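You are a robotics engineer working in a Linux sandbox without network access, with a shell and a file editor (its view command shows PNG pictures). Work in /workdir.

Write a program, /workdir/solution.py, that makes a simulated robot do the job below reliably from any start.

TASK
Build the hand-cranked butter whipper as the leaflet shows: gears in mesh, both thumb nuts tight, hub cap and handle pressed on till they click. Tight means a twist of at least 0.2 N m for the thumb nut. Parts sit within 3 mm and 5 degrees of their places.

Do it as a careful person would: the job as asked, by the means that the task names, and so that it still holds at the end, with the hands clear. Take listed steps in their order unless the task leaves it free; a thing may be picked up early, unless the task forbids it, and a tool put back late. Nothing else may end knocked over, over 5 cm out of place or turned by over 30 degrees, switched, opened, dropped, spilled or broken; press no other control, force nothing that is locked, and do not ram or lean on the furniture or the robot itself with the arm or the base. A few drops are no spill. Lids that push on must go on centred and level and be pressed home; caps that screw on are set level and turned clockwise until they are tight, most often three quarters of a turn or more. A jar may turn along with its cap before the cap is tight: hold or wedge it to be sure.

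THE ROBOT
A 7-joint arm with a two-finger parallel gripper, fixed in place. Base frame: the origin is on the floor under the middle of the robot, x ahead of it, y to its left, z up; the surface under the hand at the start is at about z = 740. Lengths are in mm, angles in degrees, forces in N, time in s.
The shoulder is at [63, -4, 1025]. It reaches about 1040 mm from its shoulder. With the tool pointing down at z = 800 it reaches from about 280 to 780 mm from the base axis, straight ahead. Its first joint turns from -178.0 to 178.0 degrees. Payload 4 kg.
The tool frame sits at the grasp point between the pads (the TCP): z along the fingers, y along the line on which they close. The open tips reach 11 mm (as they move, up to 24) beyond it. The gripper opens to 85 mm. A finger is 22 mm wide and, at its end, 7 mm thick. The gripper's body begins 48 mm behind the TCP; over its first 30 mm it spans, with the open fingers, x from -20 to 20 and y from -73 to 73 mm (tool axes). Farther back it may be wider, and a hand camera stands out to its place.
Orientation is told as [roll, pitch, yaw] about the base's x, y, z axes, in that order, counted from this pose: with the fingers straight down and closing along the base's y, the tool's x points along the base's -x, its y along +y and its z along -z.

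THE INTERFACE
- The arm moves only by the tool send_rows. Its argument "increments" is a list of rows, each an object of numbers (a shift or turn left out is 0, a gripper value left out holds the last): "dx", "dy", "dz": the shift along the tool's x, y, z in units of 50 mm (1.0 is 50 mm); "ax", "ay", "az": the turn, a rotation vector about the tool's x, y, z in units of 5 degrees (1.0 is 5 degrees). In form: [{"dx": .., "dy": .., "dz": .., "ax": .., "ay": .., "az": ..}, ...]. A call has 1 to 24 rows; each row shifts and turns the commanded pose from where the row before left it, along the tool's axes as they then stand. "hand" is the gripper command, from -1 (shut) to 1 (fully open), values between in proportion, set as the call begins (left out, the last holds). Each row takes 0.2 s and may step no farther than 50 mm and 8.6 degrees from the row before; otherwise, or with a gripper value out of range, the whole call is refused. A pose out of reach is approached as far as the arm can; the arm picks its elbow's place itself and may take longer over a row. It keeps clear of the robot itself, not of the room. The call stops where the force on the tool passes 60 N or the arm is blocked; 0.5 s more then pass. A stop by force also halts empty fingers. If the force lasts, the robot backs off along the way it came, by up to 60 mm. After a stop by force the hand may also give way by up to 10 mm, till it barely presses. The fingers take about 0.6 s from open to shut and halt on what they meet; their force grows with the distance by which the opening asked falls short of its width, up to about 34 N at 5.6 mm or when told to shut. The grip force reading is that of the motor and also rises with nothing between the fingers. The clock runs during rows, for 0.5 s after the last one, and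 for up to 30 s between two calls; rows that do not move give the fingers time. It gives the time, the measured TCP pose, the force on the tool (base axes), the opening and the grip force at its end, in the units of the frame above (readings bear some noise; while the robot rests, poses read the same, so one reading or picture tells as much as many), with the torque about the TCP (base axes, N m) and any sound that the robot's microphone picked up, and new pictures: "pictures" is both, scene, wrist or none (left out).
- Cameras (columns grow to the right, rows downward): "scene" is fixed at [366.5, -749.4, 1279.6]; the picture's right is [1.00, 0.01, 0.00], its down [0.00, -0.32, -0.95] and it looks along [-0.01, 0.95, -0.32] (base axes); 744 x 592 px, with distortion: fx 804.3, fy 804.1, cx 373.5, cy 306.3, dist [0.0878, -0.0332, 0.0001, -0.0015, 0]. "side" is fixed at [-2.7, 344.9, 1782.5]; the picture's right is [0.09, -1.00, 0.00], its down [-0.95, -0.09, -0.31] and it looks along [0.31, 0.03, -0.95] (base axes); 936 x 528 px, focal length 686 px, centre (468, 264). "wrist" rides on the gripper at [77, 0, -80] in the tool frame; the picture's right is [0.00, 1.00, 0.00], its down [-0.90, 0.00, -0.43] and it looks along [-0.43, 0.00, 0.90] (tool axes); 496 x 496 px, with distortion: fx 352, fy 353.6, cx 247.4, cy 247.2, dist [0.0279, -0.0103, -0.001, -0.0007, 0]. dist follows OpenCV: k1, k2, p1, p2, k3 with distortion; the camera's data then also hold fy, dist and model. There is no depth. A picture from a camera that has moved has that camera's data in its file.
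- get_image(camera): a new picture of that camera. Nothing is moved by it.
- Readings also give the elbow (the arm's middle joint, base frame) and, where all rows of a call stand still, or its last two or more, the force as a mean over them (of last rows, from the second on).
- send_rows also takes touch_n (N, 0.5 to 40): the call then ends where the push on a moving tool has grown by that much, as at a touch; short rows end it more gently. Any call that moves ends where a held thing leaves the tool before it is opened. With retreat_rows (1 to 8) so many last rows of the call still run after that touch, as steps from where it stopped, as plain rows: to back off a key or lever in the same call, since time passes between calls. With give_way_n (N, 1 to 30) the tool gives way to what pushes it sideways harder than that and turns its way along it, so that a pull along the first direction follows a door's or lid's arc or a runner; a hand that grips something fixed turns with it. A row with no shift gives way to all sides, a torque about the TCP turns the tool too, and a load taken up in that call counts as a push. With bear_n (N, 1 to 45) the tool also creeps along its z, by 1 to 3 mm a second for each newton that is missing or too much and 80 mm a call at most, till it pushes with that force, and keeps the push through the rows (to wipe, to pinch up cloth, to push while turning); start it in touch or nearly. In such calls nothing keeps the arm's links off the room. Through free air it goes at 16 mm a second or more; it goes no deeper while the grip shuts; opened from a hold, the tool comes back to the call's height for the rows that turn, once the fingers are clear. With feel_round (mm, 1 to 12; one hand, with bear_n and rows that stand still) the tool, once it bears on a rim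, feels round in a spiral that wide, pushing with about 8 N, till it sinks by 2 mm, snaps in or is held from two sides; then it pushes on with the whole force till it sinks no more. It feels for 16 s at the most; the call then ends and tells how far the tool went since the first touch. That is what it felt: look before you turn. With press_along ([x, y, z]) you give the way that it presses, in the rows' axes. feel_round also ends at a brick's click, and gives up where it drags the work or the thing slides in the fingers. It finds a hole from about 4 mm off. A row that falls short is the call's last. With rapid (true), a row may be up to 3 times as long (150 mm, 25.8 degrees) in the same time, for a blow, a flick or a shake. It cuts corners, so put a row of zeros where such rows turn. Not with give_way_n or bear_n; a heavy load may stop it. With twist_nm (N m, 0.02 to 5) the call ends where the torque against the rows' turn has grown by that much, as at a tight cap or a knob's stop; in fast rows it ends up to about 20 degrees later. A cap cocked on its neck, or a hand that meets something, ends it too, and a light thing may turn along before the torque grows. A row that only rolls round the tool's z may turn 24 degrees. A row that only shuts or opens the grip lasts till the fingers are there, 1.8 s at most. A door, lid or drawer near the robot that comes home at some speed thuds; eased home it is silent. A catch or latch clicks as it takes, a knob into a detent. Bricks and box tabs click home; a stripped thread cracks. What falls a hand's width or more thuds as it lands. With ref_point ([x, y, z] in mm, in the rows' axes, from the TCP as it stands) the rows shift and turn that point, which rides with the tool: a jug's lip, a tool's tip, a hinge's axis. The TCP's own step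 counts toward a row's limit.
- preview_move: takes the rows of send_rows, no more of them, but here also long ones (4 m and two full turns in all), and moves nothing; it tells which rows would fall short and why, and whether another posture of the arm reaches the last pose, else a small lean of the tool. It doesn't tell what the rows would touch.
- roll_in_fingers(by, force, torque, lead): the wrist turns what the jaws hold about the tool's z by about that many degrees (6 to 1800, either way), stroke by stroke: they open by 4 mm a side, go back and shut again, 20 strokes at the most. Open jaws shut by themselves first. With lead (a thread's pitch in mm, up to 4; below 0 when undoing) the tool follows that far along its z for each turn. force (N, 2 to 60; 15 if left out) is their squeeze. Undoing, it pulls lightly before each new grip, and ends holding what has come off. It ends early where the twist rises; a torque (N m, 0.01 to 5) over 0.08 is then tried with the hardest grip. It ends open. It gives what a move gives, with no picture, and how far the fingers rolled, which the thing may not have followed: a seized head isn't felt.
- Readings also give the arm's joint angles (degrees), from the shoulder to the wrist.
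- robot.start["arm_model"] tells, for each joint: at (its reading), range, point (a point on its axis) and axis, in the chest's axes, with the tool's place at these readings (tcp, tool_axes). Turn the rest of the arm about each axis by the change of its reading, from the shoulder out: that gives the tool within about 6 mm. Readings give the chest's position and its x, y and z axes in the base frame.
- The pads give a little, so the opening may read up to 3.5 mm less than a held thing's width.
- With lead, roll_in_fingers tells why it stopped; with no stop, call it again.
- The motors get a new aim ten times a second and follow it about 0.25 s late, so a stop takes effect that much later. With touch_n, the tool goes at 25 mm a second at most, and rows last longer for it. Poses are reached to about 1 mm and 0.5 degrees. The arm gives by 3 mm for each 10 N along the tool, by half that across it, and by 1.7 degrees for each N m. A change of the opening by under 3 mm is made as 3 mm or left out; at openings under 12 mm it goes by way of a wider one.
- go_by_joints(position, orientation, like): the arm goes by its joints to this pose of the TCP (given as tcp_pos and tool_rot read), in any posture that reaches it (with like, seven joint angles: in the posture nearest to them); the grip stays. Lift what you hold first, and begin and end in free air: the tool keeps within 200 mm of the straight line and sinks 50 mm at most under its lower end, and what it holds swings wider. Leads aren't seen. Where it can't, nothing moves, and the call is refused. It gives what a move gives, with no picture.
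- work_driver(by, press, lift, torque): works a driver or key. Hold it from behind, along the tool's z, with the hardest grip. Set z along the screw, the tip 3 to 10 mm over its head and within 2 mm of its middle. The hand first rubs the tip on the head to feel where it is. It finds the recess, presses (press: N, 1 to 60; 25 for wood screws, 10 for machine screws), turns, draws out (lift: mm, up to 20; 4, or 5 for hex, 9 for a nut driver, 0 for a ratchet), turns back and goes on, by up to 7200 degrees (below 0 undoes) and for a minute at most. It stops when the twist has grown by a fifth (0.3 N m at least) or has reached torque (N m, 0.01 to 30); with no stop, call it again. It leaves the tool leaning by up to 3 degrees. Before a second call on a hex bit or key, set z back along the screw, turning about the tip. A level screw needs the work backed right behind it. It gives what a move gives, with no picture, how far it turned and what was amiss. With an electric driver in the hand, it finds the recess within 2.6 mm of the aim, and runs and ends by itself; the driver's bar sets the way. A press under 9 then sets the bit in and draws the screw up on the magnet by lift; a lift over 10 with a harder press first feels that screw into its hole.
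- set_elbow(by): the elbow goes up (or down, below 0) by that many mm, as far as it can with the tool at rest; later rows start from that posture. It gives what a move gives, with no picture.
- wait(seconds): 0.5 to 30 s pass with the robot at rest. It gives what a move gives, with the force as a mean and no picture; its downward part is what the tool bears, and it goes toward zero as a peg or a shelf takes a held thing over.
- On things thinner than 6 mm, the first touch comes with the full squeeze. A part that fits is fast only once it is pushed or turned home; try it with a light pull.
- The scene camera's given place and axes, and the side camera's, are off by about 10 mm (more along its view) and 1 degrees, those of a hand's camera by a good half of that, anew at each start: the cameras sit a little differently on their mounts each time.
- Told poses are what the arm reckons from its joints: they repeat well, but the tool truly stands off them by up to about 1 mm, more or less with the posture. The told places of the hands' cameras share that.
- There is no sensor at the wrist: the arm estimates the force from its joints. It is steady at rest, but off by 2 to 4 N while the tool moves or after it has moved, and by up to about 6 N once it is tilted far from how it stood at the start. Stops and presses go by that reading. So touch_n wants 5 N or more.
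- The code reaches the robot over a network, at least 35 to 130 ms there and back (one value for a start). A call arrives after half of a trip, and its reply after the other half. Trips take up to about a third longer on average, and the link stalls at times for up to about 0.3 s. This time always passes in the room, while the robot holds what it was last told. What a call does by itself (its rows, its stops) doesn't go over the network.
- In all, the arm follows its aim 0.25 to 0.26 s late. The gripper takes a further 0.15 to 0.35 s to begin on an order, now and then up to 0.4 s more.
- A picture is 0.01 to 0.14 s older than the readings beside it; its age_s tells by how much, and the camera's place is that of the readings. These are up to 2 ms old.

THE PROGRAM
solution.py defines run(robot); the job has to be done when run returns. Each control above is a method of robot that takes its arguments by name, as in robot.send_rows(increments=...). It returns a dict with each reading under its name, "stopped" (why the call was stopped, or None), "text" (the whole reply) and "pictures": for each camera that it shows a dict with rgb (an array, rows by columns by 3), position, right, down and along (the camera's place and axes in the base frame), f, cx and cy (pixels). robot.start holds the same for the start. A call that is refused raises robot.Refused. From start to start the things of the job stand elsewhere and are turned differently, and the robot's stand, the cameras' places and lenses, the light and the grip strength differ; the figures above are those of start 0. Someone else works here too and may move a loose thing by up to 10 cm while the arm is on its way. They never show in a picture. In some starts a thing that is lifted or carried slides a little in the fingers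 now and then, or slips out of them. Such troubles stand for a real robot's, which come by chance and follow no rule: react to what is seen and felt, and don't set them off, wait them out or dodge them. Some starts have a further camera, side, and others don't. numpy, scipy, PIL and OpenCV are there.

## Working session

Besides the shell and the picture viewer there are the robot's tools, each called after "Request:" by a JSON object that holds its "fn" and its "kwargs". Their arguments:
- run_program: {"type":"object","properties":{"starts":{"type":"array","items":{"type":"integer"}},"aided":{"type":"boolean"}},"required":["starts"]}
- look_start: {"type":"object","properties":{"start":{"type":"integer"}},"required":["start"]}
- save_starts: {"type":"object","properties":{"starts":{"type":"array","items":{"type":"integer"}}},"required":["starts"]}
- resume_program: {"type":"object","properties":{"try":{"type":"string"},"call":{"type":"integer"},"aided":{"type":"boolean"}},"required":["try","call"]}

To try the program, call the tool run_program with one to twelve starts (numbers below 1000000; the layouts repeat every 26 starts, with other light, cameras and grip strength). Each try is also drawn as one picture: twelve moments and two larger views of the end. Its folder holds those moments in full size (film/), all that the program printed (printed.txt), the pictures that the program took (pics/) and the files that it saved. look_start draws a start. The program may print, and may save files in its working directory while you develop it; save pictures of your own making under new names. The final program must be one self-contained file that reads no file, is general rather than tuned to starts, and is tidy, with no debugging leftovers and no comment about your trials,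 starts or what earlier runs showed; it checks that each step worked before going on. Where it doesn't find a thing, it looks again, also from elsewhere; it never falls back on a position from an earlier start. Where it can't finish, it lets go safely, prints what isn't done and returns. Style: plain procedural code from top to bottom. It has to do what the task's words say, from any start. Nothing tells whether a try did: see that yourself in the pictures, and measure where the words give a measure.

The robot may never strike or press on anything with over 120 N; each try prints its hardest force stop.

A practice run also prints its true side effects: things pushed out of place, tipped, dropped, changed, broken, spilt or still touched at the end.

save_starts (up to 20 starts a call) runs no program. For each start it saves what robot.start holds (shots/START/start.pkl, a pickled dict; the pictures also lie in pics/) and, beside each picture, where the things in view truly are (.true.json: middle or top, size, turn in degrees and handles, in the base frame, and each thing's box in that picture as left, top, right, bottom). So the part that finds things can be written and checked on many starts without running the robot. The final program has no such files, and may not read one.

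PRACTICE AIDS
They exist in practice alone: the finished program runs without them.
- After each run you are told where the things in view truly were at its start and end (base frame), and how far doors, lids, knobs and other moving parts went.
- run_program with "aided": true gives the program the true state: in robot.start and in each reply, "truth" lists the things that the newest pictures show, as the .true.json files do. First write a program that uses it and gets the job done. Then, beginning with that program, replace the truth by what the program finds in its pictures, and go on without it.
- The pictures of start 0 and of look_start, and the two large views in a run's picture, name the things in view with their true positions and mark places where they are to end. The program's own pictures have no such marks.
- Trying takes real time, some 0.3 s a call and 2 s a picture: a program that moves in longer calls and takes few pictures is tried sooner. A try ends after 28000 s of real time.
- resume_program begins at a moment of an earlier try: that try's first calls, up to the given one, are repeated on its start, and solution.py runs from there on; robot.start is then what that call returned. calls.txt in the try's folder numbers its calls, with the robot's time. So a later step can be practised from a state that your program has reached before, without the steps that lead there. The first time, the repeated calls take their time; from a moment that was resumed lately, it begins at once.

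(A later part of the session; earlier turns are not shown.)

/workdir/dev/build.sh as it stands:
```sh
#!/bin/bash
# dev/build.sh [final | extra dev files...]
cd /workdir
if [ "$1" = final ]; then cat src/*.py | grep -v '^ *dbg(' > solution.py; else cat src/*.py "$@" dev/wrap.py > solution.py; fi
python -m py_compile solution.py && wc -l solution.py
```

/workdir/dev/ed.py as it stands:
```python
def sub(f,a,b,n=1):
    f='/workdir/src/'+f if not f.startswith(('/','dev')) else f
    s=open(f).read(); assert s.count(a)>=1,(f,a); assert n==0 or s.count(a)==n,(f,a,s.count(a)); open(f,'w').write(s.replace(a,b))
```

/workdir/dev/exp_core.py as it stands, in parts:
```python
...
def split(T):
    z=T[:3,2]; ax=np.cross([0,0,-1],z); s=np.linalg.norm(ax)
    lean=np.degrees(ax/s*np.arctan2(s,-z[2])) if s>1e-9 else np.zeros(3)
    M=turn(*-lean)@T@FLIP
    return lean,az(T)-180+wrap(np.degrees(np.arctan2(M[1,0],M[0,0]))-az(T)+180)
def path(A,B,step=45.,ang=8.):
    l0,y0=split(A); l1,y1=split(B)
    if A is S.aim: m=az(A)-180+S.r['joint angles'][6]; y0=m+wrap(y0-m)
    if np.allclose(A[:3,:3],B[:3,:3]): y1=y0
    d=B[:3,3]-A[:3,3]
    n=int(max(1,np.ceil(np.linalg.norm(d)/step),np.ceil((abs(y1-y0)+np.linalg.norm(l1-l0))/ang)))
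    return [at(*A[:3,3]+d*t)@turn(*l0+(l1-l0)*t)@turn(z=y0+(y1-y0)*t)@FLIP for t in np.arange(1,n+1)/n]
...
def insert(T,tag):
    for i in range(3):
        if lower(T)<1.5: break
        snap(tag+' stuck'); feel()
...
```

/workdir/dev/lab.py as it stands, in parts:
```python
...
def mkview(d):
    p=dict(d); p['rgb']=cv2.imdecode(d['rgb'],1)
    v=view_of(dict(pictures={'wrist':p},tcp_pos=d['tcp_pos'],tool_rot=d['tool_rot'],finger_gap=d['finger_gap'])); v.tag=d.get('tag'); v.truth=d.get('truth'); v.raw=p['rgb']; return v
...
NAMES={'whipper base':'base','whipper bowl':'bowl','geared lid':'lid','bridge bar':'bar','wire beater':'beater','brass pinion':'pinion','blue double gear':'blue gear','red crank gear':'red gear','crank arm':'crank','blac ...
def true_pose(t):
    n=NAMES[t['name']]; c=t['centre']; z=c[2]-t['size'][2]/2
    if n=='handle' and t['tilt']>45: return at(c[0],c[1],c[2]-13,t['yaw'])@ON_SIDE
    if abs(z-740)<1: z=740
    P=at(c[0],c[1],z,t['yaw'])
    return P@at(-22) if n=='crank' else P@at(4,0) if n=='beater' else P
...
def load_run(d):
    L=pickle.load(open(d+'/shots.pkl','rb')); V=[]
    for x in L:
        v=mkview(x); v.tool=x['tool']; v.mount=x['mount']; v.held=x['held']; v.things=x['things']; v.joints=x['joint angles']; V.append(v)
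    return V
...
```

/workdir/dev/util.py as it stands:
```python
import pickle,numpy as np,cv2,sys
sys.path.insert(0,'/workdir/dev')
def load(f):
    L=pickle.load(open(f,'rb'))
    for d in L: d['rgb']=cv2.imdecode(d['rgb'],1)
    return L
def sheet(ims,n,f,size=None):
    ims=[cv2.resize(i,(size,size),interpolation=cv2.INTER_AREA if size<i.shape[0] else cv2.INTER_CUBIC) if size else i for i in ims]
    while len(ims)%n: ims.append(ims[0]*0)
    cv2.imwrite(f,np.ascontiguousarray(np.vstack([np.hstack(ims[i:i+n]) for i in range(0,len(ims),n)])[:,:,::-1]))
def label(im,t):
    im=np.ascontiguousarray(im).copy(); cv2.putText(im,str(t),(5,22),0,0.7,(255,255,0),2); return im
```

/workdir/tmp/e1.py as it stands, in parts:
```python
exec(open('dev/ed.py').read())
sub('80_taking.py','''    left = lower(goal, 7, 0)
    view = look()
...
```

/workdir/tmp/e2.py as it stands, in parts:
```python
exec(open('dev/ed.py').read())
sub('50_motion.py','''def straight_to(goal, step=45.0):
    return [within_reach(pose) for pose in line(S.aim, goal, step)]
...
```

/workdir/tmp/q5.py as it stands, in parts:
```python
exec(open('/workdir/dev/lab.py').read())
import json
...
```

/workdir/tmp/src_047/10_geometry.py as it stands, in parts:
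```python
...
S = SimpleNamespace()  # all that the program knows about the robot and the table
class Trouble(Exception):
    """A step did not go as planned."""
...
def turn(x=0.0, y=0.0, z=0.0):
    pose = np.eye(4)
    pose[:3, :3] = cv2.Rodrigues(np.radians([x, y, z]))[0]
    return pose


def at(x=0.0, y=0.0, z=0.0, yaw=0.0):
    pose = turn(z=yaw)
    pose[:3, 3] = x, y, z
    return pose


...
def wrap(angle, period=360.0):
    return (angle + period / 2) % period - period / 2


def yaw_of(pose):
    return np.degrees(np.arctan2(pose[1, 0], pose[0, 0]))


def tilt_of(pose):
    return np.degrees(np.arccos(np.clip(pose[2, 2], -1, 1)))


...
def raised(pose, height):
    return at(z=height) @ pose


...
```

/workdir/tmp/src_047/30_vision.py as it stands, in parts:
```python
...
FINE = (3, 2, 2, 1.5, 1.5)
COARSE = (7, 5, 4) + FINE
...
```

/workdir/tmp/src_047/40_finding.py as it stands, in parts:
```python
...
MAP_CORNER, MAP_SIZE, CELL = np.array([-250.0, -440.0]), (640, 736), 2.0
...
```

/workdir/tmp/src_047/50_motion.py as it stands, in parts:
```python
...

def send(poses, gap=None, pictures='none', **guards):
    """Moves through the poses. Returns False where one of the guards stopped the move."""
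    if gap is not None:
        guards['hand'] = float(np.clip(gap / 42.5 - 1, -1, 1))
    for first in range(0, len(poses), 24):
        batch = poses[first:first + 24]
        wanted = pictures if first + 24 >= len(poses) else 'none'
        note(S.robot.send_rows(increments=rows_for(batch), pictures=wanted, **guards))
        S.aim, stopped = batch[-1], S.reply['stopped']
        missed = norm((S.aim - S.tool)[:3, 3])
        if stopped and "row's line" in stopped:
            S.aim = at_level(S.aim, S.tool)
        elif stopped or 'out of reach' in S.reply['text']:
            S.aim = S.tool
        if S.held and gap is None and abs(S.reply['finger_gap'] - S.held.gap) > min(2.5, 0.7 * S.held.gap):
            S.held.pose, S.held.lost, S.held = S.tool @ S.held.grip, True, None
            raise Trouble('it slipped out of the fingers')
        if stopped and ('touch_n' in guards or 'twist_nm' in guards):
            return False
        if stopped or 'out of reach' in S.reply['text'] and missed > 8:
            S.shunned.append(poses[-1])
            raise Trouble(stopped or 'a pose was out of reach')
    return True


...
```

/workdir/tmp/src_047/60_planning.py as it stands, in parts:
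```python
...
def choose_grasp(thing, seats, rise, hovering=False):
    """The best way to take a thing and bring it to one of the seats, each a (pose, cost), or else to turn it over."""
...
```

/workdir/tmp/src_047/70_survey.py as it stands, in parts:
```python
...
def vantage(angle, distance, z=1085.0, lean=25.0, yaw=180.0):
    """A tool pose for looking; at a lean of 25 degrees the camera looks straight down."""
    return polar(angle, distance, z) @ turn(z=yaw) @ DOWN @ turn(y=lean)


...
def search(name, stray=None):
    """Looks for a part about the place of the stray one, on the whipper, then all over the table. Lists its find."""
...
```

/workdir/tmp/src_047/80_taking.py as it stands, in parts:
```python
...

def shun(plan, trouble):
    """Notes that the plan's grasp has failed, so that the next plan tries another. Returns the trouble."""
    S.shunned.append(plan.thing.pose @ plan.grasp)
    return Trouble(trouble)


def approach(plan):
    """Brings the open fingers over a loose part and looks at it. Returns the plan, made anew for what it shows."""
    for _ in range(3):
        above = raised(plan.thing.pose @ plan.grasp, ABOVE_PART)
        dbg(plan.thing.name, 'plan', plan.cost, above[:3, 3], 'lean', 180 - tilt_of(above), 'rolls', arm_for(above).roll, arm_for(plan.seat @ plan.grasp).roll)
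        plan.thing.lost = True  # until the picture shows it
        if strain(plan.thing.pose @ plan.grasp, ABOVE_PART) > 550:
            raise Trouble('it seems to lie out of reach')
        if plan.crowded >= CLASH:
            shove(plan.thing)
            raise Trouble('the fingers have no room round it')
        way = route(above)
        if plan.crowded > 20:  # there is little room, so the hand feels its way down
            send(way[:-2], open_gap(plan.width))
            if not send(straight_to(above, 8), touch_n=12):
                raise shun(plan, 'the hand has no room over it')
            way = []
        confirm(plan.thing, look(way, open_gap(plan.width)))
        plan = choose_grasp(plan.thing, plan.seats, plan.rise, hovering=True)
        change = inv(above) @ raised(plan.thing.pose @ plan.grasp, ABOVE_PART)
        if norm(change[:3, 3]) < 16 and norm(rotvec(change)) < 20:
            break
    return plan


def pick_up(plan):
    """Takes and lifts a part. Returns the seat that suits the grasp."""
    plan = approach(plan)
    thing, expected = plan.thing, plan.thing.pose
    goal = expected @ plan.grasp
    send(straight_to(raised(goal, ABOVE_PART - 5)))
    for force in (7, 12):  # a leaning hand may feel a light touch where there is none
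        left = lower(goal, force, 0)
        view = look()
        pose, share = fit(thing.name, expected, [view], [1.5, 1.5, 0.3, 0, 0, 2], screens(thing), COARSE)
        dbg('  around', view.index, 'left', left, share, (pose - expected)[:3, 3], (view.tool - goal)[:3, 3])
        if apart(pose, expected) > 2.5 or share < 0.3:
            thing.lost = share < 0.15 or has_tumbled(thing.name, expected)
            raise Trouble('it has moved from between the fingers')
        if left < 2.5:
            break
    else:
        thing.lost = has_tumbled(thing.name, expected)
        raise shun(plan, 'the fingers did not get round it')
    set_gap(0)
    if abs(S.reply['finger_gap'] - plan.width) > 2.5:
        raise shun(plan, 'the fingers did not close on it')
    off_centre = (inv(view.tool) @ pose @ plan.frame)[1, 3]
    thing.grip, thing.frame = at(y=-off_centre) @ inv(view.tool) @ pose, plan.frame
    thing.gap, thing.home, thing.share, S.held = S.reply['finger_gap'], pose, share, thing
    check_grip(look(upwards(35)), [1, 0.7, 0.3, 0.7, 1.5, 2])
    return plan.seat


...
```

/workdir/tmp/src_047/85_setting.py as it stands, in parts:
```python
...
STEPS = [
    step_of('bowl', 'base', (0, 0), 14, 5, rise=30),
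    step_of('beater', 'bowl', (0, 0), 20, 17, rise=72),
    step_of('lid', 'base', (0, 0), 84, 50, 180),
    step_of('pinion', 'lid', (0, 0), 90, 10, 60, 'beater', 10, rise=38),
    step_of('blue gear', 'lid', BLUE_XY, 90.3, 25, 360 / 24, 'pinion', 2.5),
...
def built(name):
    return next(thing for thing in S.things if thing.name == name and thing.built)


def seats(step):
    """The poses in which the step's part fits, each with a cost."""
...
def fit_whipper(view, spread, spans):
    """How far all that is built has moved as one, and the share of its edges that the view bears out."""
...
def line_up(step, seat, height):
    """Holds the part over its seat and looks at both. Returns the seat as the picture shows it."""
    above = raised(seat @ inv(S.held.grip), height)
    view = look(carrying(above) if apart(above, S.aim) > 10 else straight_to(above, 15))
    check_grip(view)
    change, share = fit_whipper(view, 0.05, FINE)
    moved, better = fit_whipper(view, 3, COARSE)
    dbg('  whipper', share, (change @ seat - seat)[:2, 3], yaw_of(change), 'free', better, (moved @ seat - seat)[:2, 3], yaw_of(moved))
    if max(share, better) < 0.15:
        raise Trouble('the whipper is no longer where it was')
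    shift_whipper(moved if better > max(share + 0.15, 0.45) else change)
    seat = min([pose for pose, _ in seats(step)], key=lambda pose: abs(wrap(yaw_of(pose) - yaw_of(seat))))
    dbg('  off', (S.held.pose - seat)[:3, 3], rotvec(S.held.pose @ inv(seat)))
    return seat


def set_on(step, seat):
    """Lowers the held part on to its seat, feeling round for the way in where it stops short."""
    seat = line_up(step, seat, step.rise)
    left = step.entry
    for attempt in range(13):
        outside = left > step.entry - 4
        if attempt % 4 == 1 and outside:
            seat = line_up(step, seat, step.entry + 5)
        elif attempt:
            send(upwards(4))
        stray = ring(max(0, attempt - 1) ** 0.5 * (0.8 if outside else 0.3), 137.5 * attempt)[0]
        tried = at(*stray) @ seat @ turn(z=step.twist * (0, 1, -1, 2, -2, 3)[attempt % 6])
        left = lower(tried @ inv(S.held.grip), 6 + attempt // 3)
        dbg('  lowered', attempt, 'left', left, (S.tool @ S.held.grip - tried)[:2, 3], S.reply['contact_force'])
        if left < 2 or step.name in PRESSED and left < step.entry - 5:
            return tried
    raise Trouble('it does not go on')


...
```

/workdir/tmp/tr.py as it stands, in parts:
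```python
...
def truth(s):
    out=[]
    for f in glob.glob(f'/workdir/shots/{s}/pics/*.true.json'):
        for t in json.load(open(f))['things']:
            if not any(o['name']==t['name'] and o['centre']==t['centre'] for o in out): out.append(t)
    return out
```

View /workdir/tmp/a.jpg

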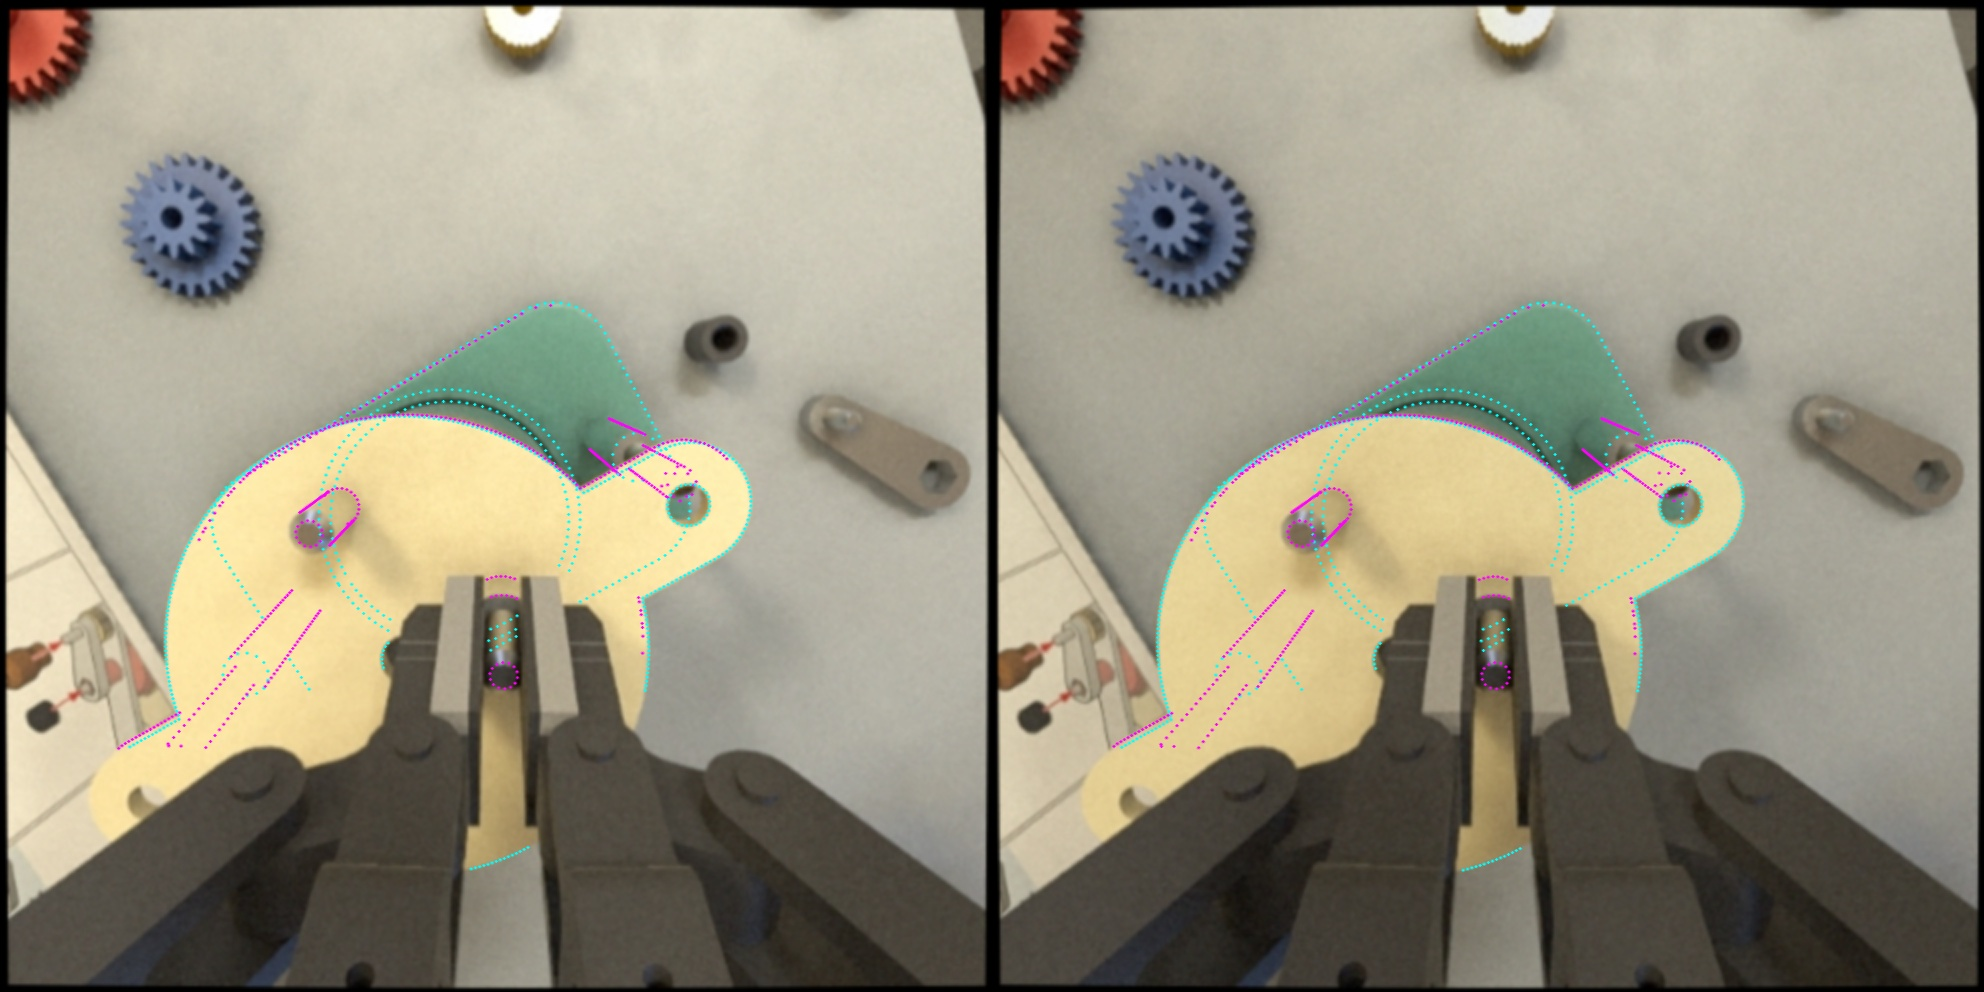

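```bash
cd /workdir && cat > tmp/q6.py <<'E'
import glob,re,collections,numpy as np
st=collections.defaultdict(list)
for f in sorted(glob.glob('runs/0[34]*/log.txt')):
    if f<'runs/031': continue
    L=open(f).read().split('\n')
    for i,l in enumerate(L):
        m=re.search(r'STEP \d+ (.*) clock',l)
        if m: name=m[1]
        m=re.search(r'whipper (\S+) \[(.*)\] (\S+) free (\S+) \[(.*)\] (\S+)',l)
        if m:
            a,b=float(m[1]),float(m[4]); d=np.linalg.norm([float(x) for x in m[5].split()]); st[name].append((a,b,d))
            if b>max(a+0.15,0.45):
                nxt=[x for x in L[i:i+12] if 'lowered' in x][:1]; wh=[x for x in L[i+1:i+40] if re.search(r'whipper \d+ \d',x)][:1]
                print(f[5:17],name,a,b,m[5],m[6],'|',nxt[0].split('lowered')[1][:14] if nxt else '', '|',wh[0].split('whipper')[1] if wh else '')
for n,L in st.items():
    L=np.array(L); print(n,len(L),'share min/med',L[:,0].min(),np.median(L[:,0]),'shift 50/90/max',np.percentile(L[:,2],[50,90,100]).round(1))
E
python tmp/q6.py
```

```text
031_start100 bar 0.49 0.66  0.2 -0.4 -0.82 |  0 left 3.63 [ |  68 0.71 [-0.2 -0.   0. ] 0.83
031_start100 handle 0.34 0.52 -0.9 -0.3 0.07 |  0 left 0.02 [ |  98 0.67 [ 0.9 -0.1  0. ] -0.12
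031_start102 sleeve 0.28 0.49  0.4 -1.1 0.19 |  1 left 0.46 [ |  59 0.7 [-0.1  1.2  0. ] -0.19
031_start102 bar 0.48 0.68 -0.4 -0.7 0.24 |  0 left 1.39 [ |  64 0.69 [-0.4  0.1  0. ] -0.3
031_start102 crank 0.48 0.64 0.6 0.5 0.15 |  0 left 0.65 [ |  81 0.64 [-0.4 -0.6  0. ] -0.11
031_start103 bowl 0.41 0.58  0.3 -0.5 -0.2 |  0 left 0.14 [ |  23 0.59 [-0.   0.3  0. ] 0.2
031_start103 blue gear 0.43 0.59 -0.5 -0.5 -0.05 |  0 left 0.6 [0 |  43 0.72 [0.3 0.3 0. ] 0.1
031_start79/ handle 0.36 0.6  0.5 -0.7 -0.12 |  0 left -0.85  |  98 0.67 [-0.8  0.   0. ] 0.15
031_start83/ bowl 0.34 0.56 -0.6  0.3 0.02 |  0 left -0.19  |  23 0.53 [0.5 0.2 0. ] -0.04
031_start83/ pinion 0.51 0.72 -0.2 -0.6 0.05 |  0 left 0.31 [ |  38 0.7 [0.5 0.4 0. ] -0.04
031_start83/ sleeve 0.57 0.74  0.2 -0.8 0.02 |  0 left -0.39  |  53 0.74 [-0.2  0.8  0. ] 0.01
031_start83/ sleeve 0.5 0.72  0.7 -0.3 -0.05 |  0 left 41.9 [ |  67 0.74 [-0.6  0.5  0. ] 0.07
031_start89/ nut 0.53 0.74 -0.4 -0.7 -0.01 |  0 left 0.07 [ |  74 0.76 [0.5 0.4 0. ] -0.01
032_start111 beater 0.43 0.65  0.6 -0.8 -0.08 |  0 left 0.38 [ |  33 0.64 [-0.5  0.1  0. ] -0.11
032_start111 crank 0.46 0.67  0.6 -0.8 -0.08 |  0 left 1.44 [ |  85 0.56 [-0.6  0.6  0. ] 0.11
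032_start111 handle 0.37 0.7 0.6 2.1 0.43 |  0 left 1.71 [ |  96 0.66 [-1.1 -1.7  0. ] -0.45
032_start116 lid 0.38 0.55 -0.8  0.6 -0.11 |  0 left 0.28 [ |  47 0.47 [ 0.3 -0.   0. ] 0.29
032_start117 pinion 0.43 0.59 0.6 0.1 -0.04 |  0 left 0.67 [ |  38 0.71 [-0.1 -0.   0. ] 0.03
032_start117 bar 0.53 0.71  0.8 -0.3 0.27 |  0 left 0.76 [ |  63 0.76 [-0.9  0.3  0. ] -0.24
032_start118 sleeve 0.47 0.69 0.6 0.5 -0.07 |  0 left -0.26  |  58 0.75 [-0.5 -0.1  0. ] 0.04
035_start133 bar 0.52 0.72 -0.6 -0.4 0.25 |  0 left 0.07 [ |  68 0.77 [ 0.  -0.1  0. ] -0.22
035_start146 pinion 0.41 0.61  0.5 -0.6 0.11 |  0 left 0.28 [ |  38 0.73 [-0.5  0.7  0. ] -0.09
035_start146 crank 0.51 0.69  0.2 -0.9 -0.01 |  0 left 0.34 [ |  90 0.69 [-0.1  0.8  0. ] -0.01
035_start147 handle 0.25 0.5 -0.4 -1.  -0.29 |  0 left 3.2 [  |  97 0.7 [0.2 0.6 0. ] 0.2
035_start148 red gear 0.53 0.71 -0.4 -0.7 0.02 |  0 left -0.28  |  48 0.71 [-0.3  0.2  0. ] -0.02
038_start156 pinion 0.41 0.73 -0.9 -0.1 0.02 |  5 left 8.28 [ |  55 0.72 [0.1 0.1 0. ] 0.05
041_start219 pinion 0.28 0.64 -0.1 -1.  0.07 |  0 left -0.04  |  43 0.71 [0.2 1.  0. ] -0.06
041_start219 sleeve 0.48 0.65 -0.5 -0.6 0.01 |  0 left 10.43  |  63 0.72 [0.6 0.4 0. ] -0.03
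041_start219 bar 0.36 0.69 -0.  -1.1 0.15 |  0 left -0.19  |  68 0.7 [-0.  1.  0.] -0.21
041_start220 handle 0.31 0.56  1.2 -0.9 0.04 |  0 left 1.18 [ |  97 0.67 [-1.3  0.6  0. ] -0.09
041_start227 handle 0.46 0.68 -1.7  0.9 -0.29 |  0 left 13.22  |  93 0.69 [ 1.3 -1.4  0. ] 0.38
041_start229 pinion 0.26 0.68 -1.1 -0.2 0.06 |  0 left 0.55 [ |  38 0.68 [0.7 0.4 0. ] -0.08
041_start229 nut 0.51 0.67 -0.7 -0.5 0.02 |  0 left 0.28 [ |  68 0.74 [0.5 0.5 0. ] -0.0
042_start303 pinion 0.36 0.55 0.9 0.  0.04 |  0 left 0.98 [ |  39 0.69 [-0.9 -0.5  0. ] 0.03
042_start303 sleeve 0.32 0.58  0.9 -0.  -0.07 |  0 left 0.17 [ |  59 0.68 [-0.5 -0.1  0. ] 0.05
042_start304 lid 0.46 0.64  0.2 -0.6 -1.59 |  0 left 1.04 [ |  33 0.49 [-1.6  0.1  0. ] 1.64
042_start304 pinion 0.37 0.7 1.  0.7 -0.08 |  0 left 0.24 [ |  38 0.71 [-0.1  0.   0. ] -0.06
042_start305 beater 0.46 0.71 -0.5 -0.8 -0.08 |  0 left -0.39  |  28 0.71 [0.6 0.4 0. ] -0.09
042_start305 lid 0.28 0.53  0.1 -0.7 0.54 |  0 left 0.17 [ |  33 0.54 [-0.5 -0.1  0. ] -0.32
042_start310 beater 0.38 0.64 -1.   0.1 -0.21 |  0 left 0.39 [ |  28 0.71 [-0.  -0.3  0. ] 0.19
042_start311 bar 0.53 0.69 -0.6 -0.1 0.25 |  0 left 0.12 [ |  63 0.69 [0.4 0.3 0. ] -0.51
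043_start317 bowl 0.27 0.46 -0.2  0.6 -0.46 |  0 left -0.37  |  23 0.41 [0.1 0.1 0. ] 0.29
044_start320 pinion 0.24 0.59 -1.5 -0.1 -0.17 |  0 left 0.2 [- |  43 0.66 [0.7 0.1 0. ] 0.1
044_start321 beater 0.54 0.71  0.4 -0.5 -0.12 |  0 left -0.51  |  28 0.68 [-0.   0.3  0. ] -0.13
044_start323 pinion 0.51 0.69 -0.3 -0.5 -0.07 |  0 left -0.42  |  74 0.74 [0.4 0.5 0. ] 0.06
044_start324 lid 0.56 0.75  0.3 -0.8 0.2 |  0 left 0.44 [ |  33 0.56 [-0.4  0.2  0. ] -0.1
045_start329 bowl 0.25 0.49 -0.9  0.4 0.16 |  0 left -0.18  |  54 0.46 [0.5 0.  0. ] -0.05
045_start331 bowl 0.3 0.51 -0.8  0.8 0.21 |  0 left -0.97  |  77 0.5 [ 0.7 -0.3  0. ] -0.25
046_start235 bar 0.4 0.73 -1.   0.1 0.11 |  0 left 0.56 [ |  68 0.77 [-0.1  0.   0. ] -0.11
046_start238 pinion 0.4 0.56 -0.6 -0.3 -0.01 |  0 left 0.31 [ |  38 0.56 [0.5 0.1 0. ] 0.01
046_start238 handle 0.37 0.57 -1.3  0.3 -0.06 |  0 left -0.85  |  91 0.64 [ 1.1 -0.3  0. ] -0.06
046_start240 handle 0.47 0.64 -0.9  0.2 0.14 |  0 left -0.94  |  94 0.66 [ 1.  -0.1  0. ] -0.16
046_start241 bar 0.5 0.71 -0.  -0.8 0.1 |  0 left 16.44  |  63 0.68 [-0.4  0.   0. ] -0.18
046_start241 handle 0.43 0.73  0.7 -0.2 0.18 |  0 left 2.09 [ |  96 0.72 [-0.7  0.7  0. ] -0.23
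048_start243 bowl 0.31 0.47 -0.  1. -0.21 |  0 left 0.4 [  |  23 0.54 [ 0.5 -0.7  0. ] 0.25
bowl 81 share min/med 0.25 0.45 shift 50/90/max [0.4 0.9 1.1]
beater 77 share min/med 0.38 0.63 shift 50/90/max [0.2 0.5 1. ]
lid 73 share min/med 0.26 0.46 shift 50/90/max [0.6 1.9 3. ]
pinion 62 share min/med 0.24 0.57 shift 50/90/max [0.3 0.8 1.5]
blue gear 57 share min/med 0.13 0.55 shift 50/90/max [0.4 0.6 0.7]
red gear 52 share min/med 0.48 0.6 shift 50/90/max [0.3 0.5 0.8]
sleeve 114 share min/med 0.28 0.63 shift 50/90/max [0.3 0.8 1.2]
bar 46 share min/med 0.36 0.595 shift 50/90/max [0.5 0.8 1.1]
nut 92 share min/med 0.48 0.6 shift 50/90/max [0.3 0.6 0.9]
crank 40 share min/med 0.44 0.58 shift 50/90/max [0.5 0.8 1. ]
cap 41 share min/med 0.5 0.62 shift 50/90/max [0.3 0.5 0.7]
handle 58 share min/med 0.16 0.51 shift 50/90/max [0.8 1.7 4.2]
```

```bash
cd /workdir && cat > tmp/e3.py <<'E'
exec(open('dev/ed.py').read())
sub('85_setting.py','''    moved, better = fit_whipper(view, 3, COARSE)
''','''    moved, better = fit_whipper(view, 0.3 if step.name == 'lid' else 3, COARSE)  # the lid leaves little of it in view
''')
sub('85_setting.py','''    raise Trouble('it does not go on')
''','''    raise shun(tried @ inv(S.held.grip), 'it does not go on')
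''')
sub('80_taking.py','''def shun(plan, trouble):
    """Notes that the plan's grasp has failed, so that the next plan tries another. Returns the trouble."""
    S.shunned.append(plan.thing.pose @ plan.grasp)
    return Trouble(trouble)


''','')
sub('50_motion.py','''def send(poses,''','''def shun(tool, trouble):
    """Notes that a pose of the tool has failed, so that the next plan tries another. Returns the trouble."""
    S.shunned.append(tool)
    return Trouble(trouble)


def send(poses,''')
sub('50_motion.py','''            S.shunned.append(poses[-1])
            raise Trouble(stopped or 'a pose was out of reach')
''','''            raise shun(poses[-1], stopped or 'a pose was out of reach')
''')
sub('80_taking.py',"raise shun(plan, 'the hand has no room over it')","raise shun(above, 'the hand has no room over it')")
sub('80_taking.py',"raise shun(plan, 'the fingers did not get round it')","raise shun(goal, 'the fingers did not get round it')")
sub('80_taking.py',"raise shun(plan, 'the fingers did not close on it')","raise shun(goal, 'the fingers did not close on it')")
E
python tmp/e3.py; grep -n "shun" src/*.py | cut -c1-170; cat > tmp/q7.py <<'E'
exec(open('/workdir/dev/lab.py').read())
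import re
out=[]
for f in sorted(glob.glob('runs/04[1-8]*/log.txt')):
    L=open(f).read(); m=re.search(r'STEP 2 lid.*?grip (\d+) [^\n]*\n\d+   whipper \S+ \[',L,re.S)
    if not m: continue
    X=pickle.load(open(f.replace('log.txt','shots.pkl'),'rb')); x=X[int(m[1])]
    if not x['held'] or x['held'][0]!='lid': continue
    v=mkview(x); v.tool=x['tool']; S.mount=x['mount']; S.calibrated=True
    S.things=[SimpleNamespace(name=n,pose=p,built=b,lost=False) for n,p,b in x['things']]; S.base=built('base')
    S.held=lid=[t for t in S.things if t.name=='lid'][0]; lid.pose=v.tool@x['held'][1]
    row=[fit_whipper(v,0.05,FINE)[1]]
    for sp in (3,0.3):
        c,s=fit_whipper(v,sp,COARSE); row+=[s,norm((c@S.base.pose-S.base.pose)[:2,3]),abs(yaw_of(c))]
    out.append(row)
o=np.array(out); print(len(o)); print(np.percentile(o,[0,50,90,100],axis=0))
E
python tmp/q7.py
```

```text
src/50_motion.py:89:def shun(tool, trouble):
src/50_motion.py:91:    S.shunned.append(tool)
src/50_motion.py:115:            raise shun(poses[-1], stopped or 'a pose was out of reach')
src/60_planning.py:90:    failures = sum(apart(tool, other) < 30 and norm((tool - other)[:3, :3]) < 0.6 for other in S.shunned)
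src/80_taking.py:84:                raise shun(above, 'the hand has no room over it')
src/80_taking.py:112:        raise shun(goal, 'the fingers did not get round it')
src/80_taking.py:115:        raise shun(goal, 'the fingers did not close on it')
src/85_setting.py:122:    raise shun(tried @ inv(S.held.grip), 'it does not go on')
src/85_setting.py:272:    thing, S.shunned = None, []
src/85_setting.py:277:                if S.shunned:
src/85_setting.py:297:    S.mount, S.calibrated, S.tried_in_vain, S.shunned = np.eye(4), False, [], []Traceback (most recent call last):
  File "/workdir/tmp/q7.py", line 7, in <module>
    X=pickle.load(open(f.replace('log.txt','shots.pkl'),'rb')); x=X[int(m[1])]
                  ~~~~^^^^^^^^^^^^^^^^^^^^^^^^^^^^^^^^^^^^^^^
FileNotFoundError: [Errno 2] No such file or directory: 'runs/042_start300/shots.pkl'
```

```bash
cd /workdir && sed -i "s|    if not m: continue|    if not m or not glob.glob(f.replace('log.txt','shots.pkl')): continue|" tmp/q7.py && python tmp/q7.py && cat > tmp/q8.py <<'E'
# what does the planner choose once the best grasp is shunned at its seat?
exec(open('/workdir/dev/lab.py').read())
sys.path.insert(0,'/workdir/tmp'); from tr import truth
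for s in map(int,sys.argv[1:]):
    T=[(NAMES[t['name']],true_pose(t)) for t in truth(s) if t['name'] in NAMES]
    S.things=[SimpleNamespace(name=n,pose=p@at(0,-90,2) if n=='leaflet' else p,built=n=='base',lost=False) for n,p in T]; S.held=None
    S.base=built('base'); S.foreign=cKDTree([[0,0,0]]); S.aim=vantage(0,400); txt=''; S.free_table=np.ones(MAP_SIZE[::-1],bool)
    for st in STEPS:
        S.shunned=[]; C=[t for t in S.things if t.name==st.name and not t.built]
        if not C: S.things.append(SimpleNamespace(name=st.name,pose=seats(st)[0][0],built=True,lost=False)); continue
        P=[]
        for k in range(3 if st.name in('lid','bar','handle','crank') else 1):
            P.append(min([choose_grasp(t,seats(st),st.rise) for t in C],key=lambda p:p.cost)); S.shunned.append(P[-1].seat@P[-1].grasp)
        if len(P)>1: txt+=f' {st.name} '+'/'.join('%.0f(l%.0f)'%(p.cost,180-tilt_of(p.seat@p.grasp)) for p in P)
        p=P[0]; p.thing.pose=p.seat; p.thing.built=True
        if st.name=='lid' and abs(wrap(yaw_of(p.seat)-yaw_of(S.base.pose)))>90: S.base.pose=S.base.pose@turn(z=180)
        if st.name=='nut': p.thing.pose=raised(p.seat,-7.3)
    print(s%26,txt,flush=True)
E
python tmp/q8.py 0 3 9 12 17 19 21 24
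```

```text
38
[[0.26 0.32 0.08 0.02 0.27 0.04 0.  ]
 [0.45 0.5  0.66 0.41 0.47 0.17 0.03]
 [0.59 0.64 2.28 1.2  0.62 0.31 0.09]
 [0.65 0.75 3.01 2.6  0.66 0.44 0.22]]
0  lid 18(l16)/19(l24)/20(l24) bar 16(l8)/16(l8)/96(l8) crank 22(l24)/37(l16)/102(l24) handle 44(l68)/45(l68)/50(l65)
3  lid 7(l16)/7(l16)/8(l16) bar 8(l8)/19(l8)/20(l24) crank 14(l8)/17(l8)/29(l24) handle 35(l45)/36(l45)/39(l60)
9  lid 20(l16)/20(l24)/27(l16) bar 17(l0)/97(l0)/177(l0) crank 14(l0)/34(l32)/94(l0) handle 36(l45)/36(l45)/36(l45)
12  lid 20(l32)/24(l32)/29(l32) bar 7(l8)/15(l24)/19(l16) crank 14(l8)/17(l8)/29(l24) handle 571(l90)/572(l90)/651(l90)
17  lid 14(l24)/14(l24)/16(l24) bar 10(l8)/20(l16)/26(l24) crank 14(l8)/20(l16)/28(l16) handle 36(l45)/36(l45)/36(l45)
19  lid 5(l0)/6(l8)/6(l8) bar 7(l8)/20(l8)/21(l24) crank 15(l8)/18(l8)/42(l24) handle 49(l75)/50(l68)/62(l75)
21  lid 11(l16)/13(l24)/13(l16) bar 11(l8)/19(l16)/27(l24) crank 17(l16)/23(l16)/97(l16) handle 57(l75)/59(l75)/125(l75)
24  lid 11(l8)/12(l8)/13(l8) bar 22(l8)/102(l8)/182(l8) crank 747(l8)/747(l8)/827(l8) handle 304(l60)/304(l60)/305(l60)
```

```bash
cd /workdir && dev/build.sh final && awk 'length>120 {print FILENAME": "FNR}' solution.py; python tmp/unused.py; rm -rf tmp/src_049; cp -r src tmp/src_049; cp solution.py tmp/final_049.py
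```

```text
1856 solution.py
stored only []
[]
```

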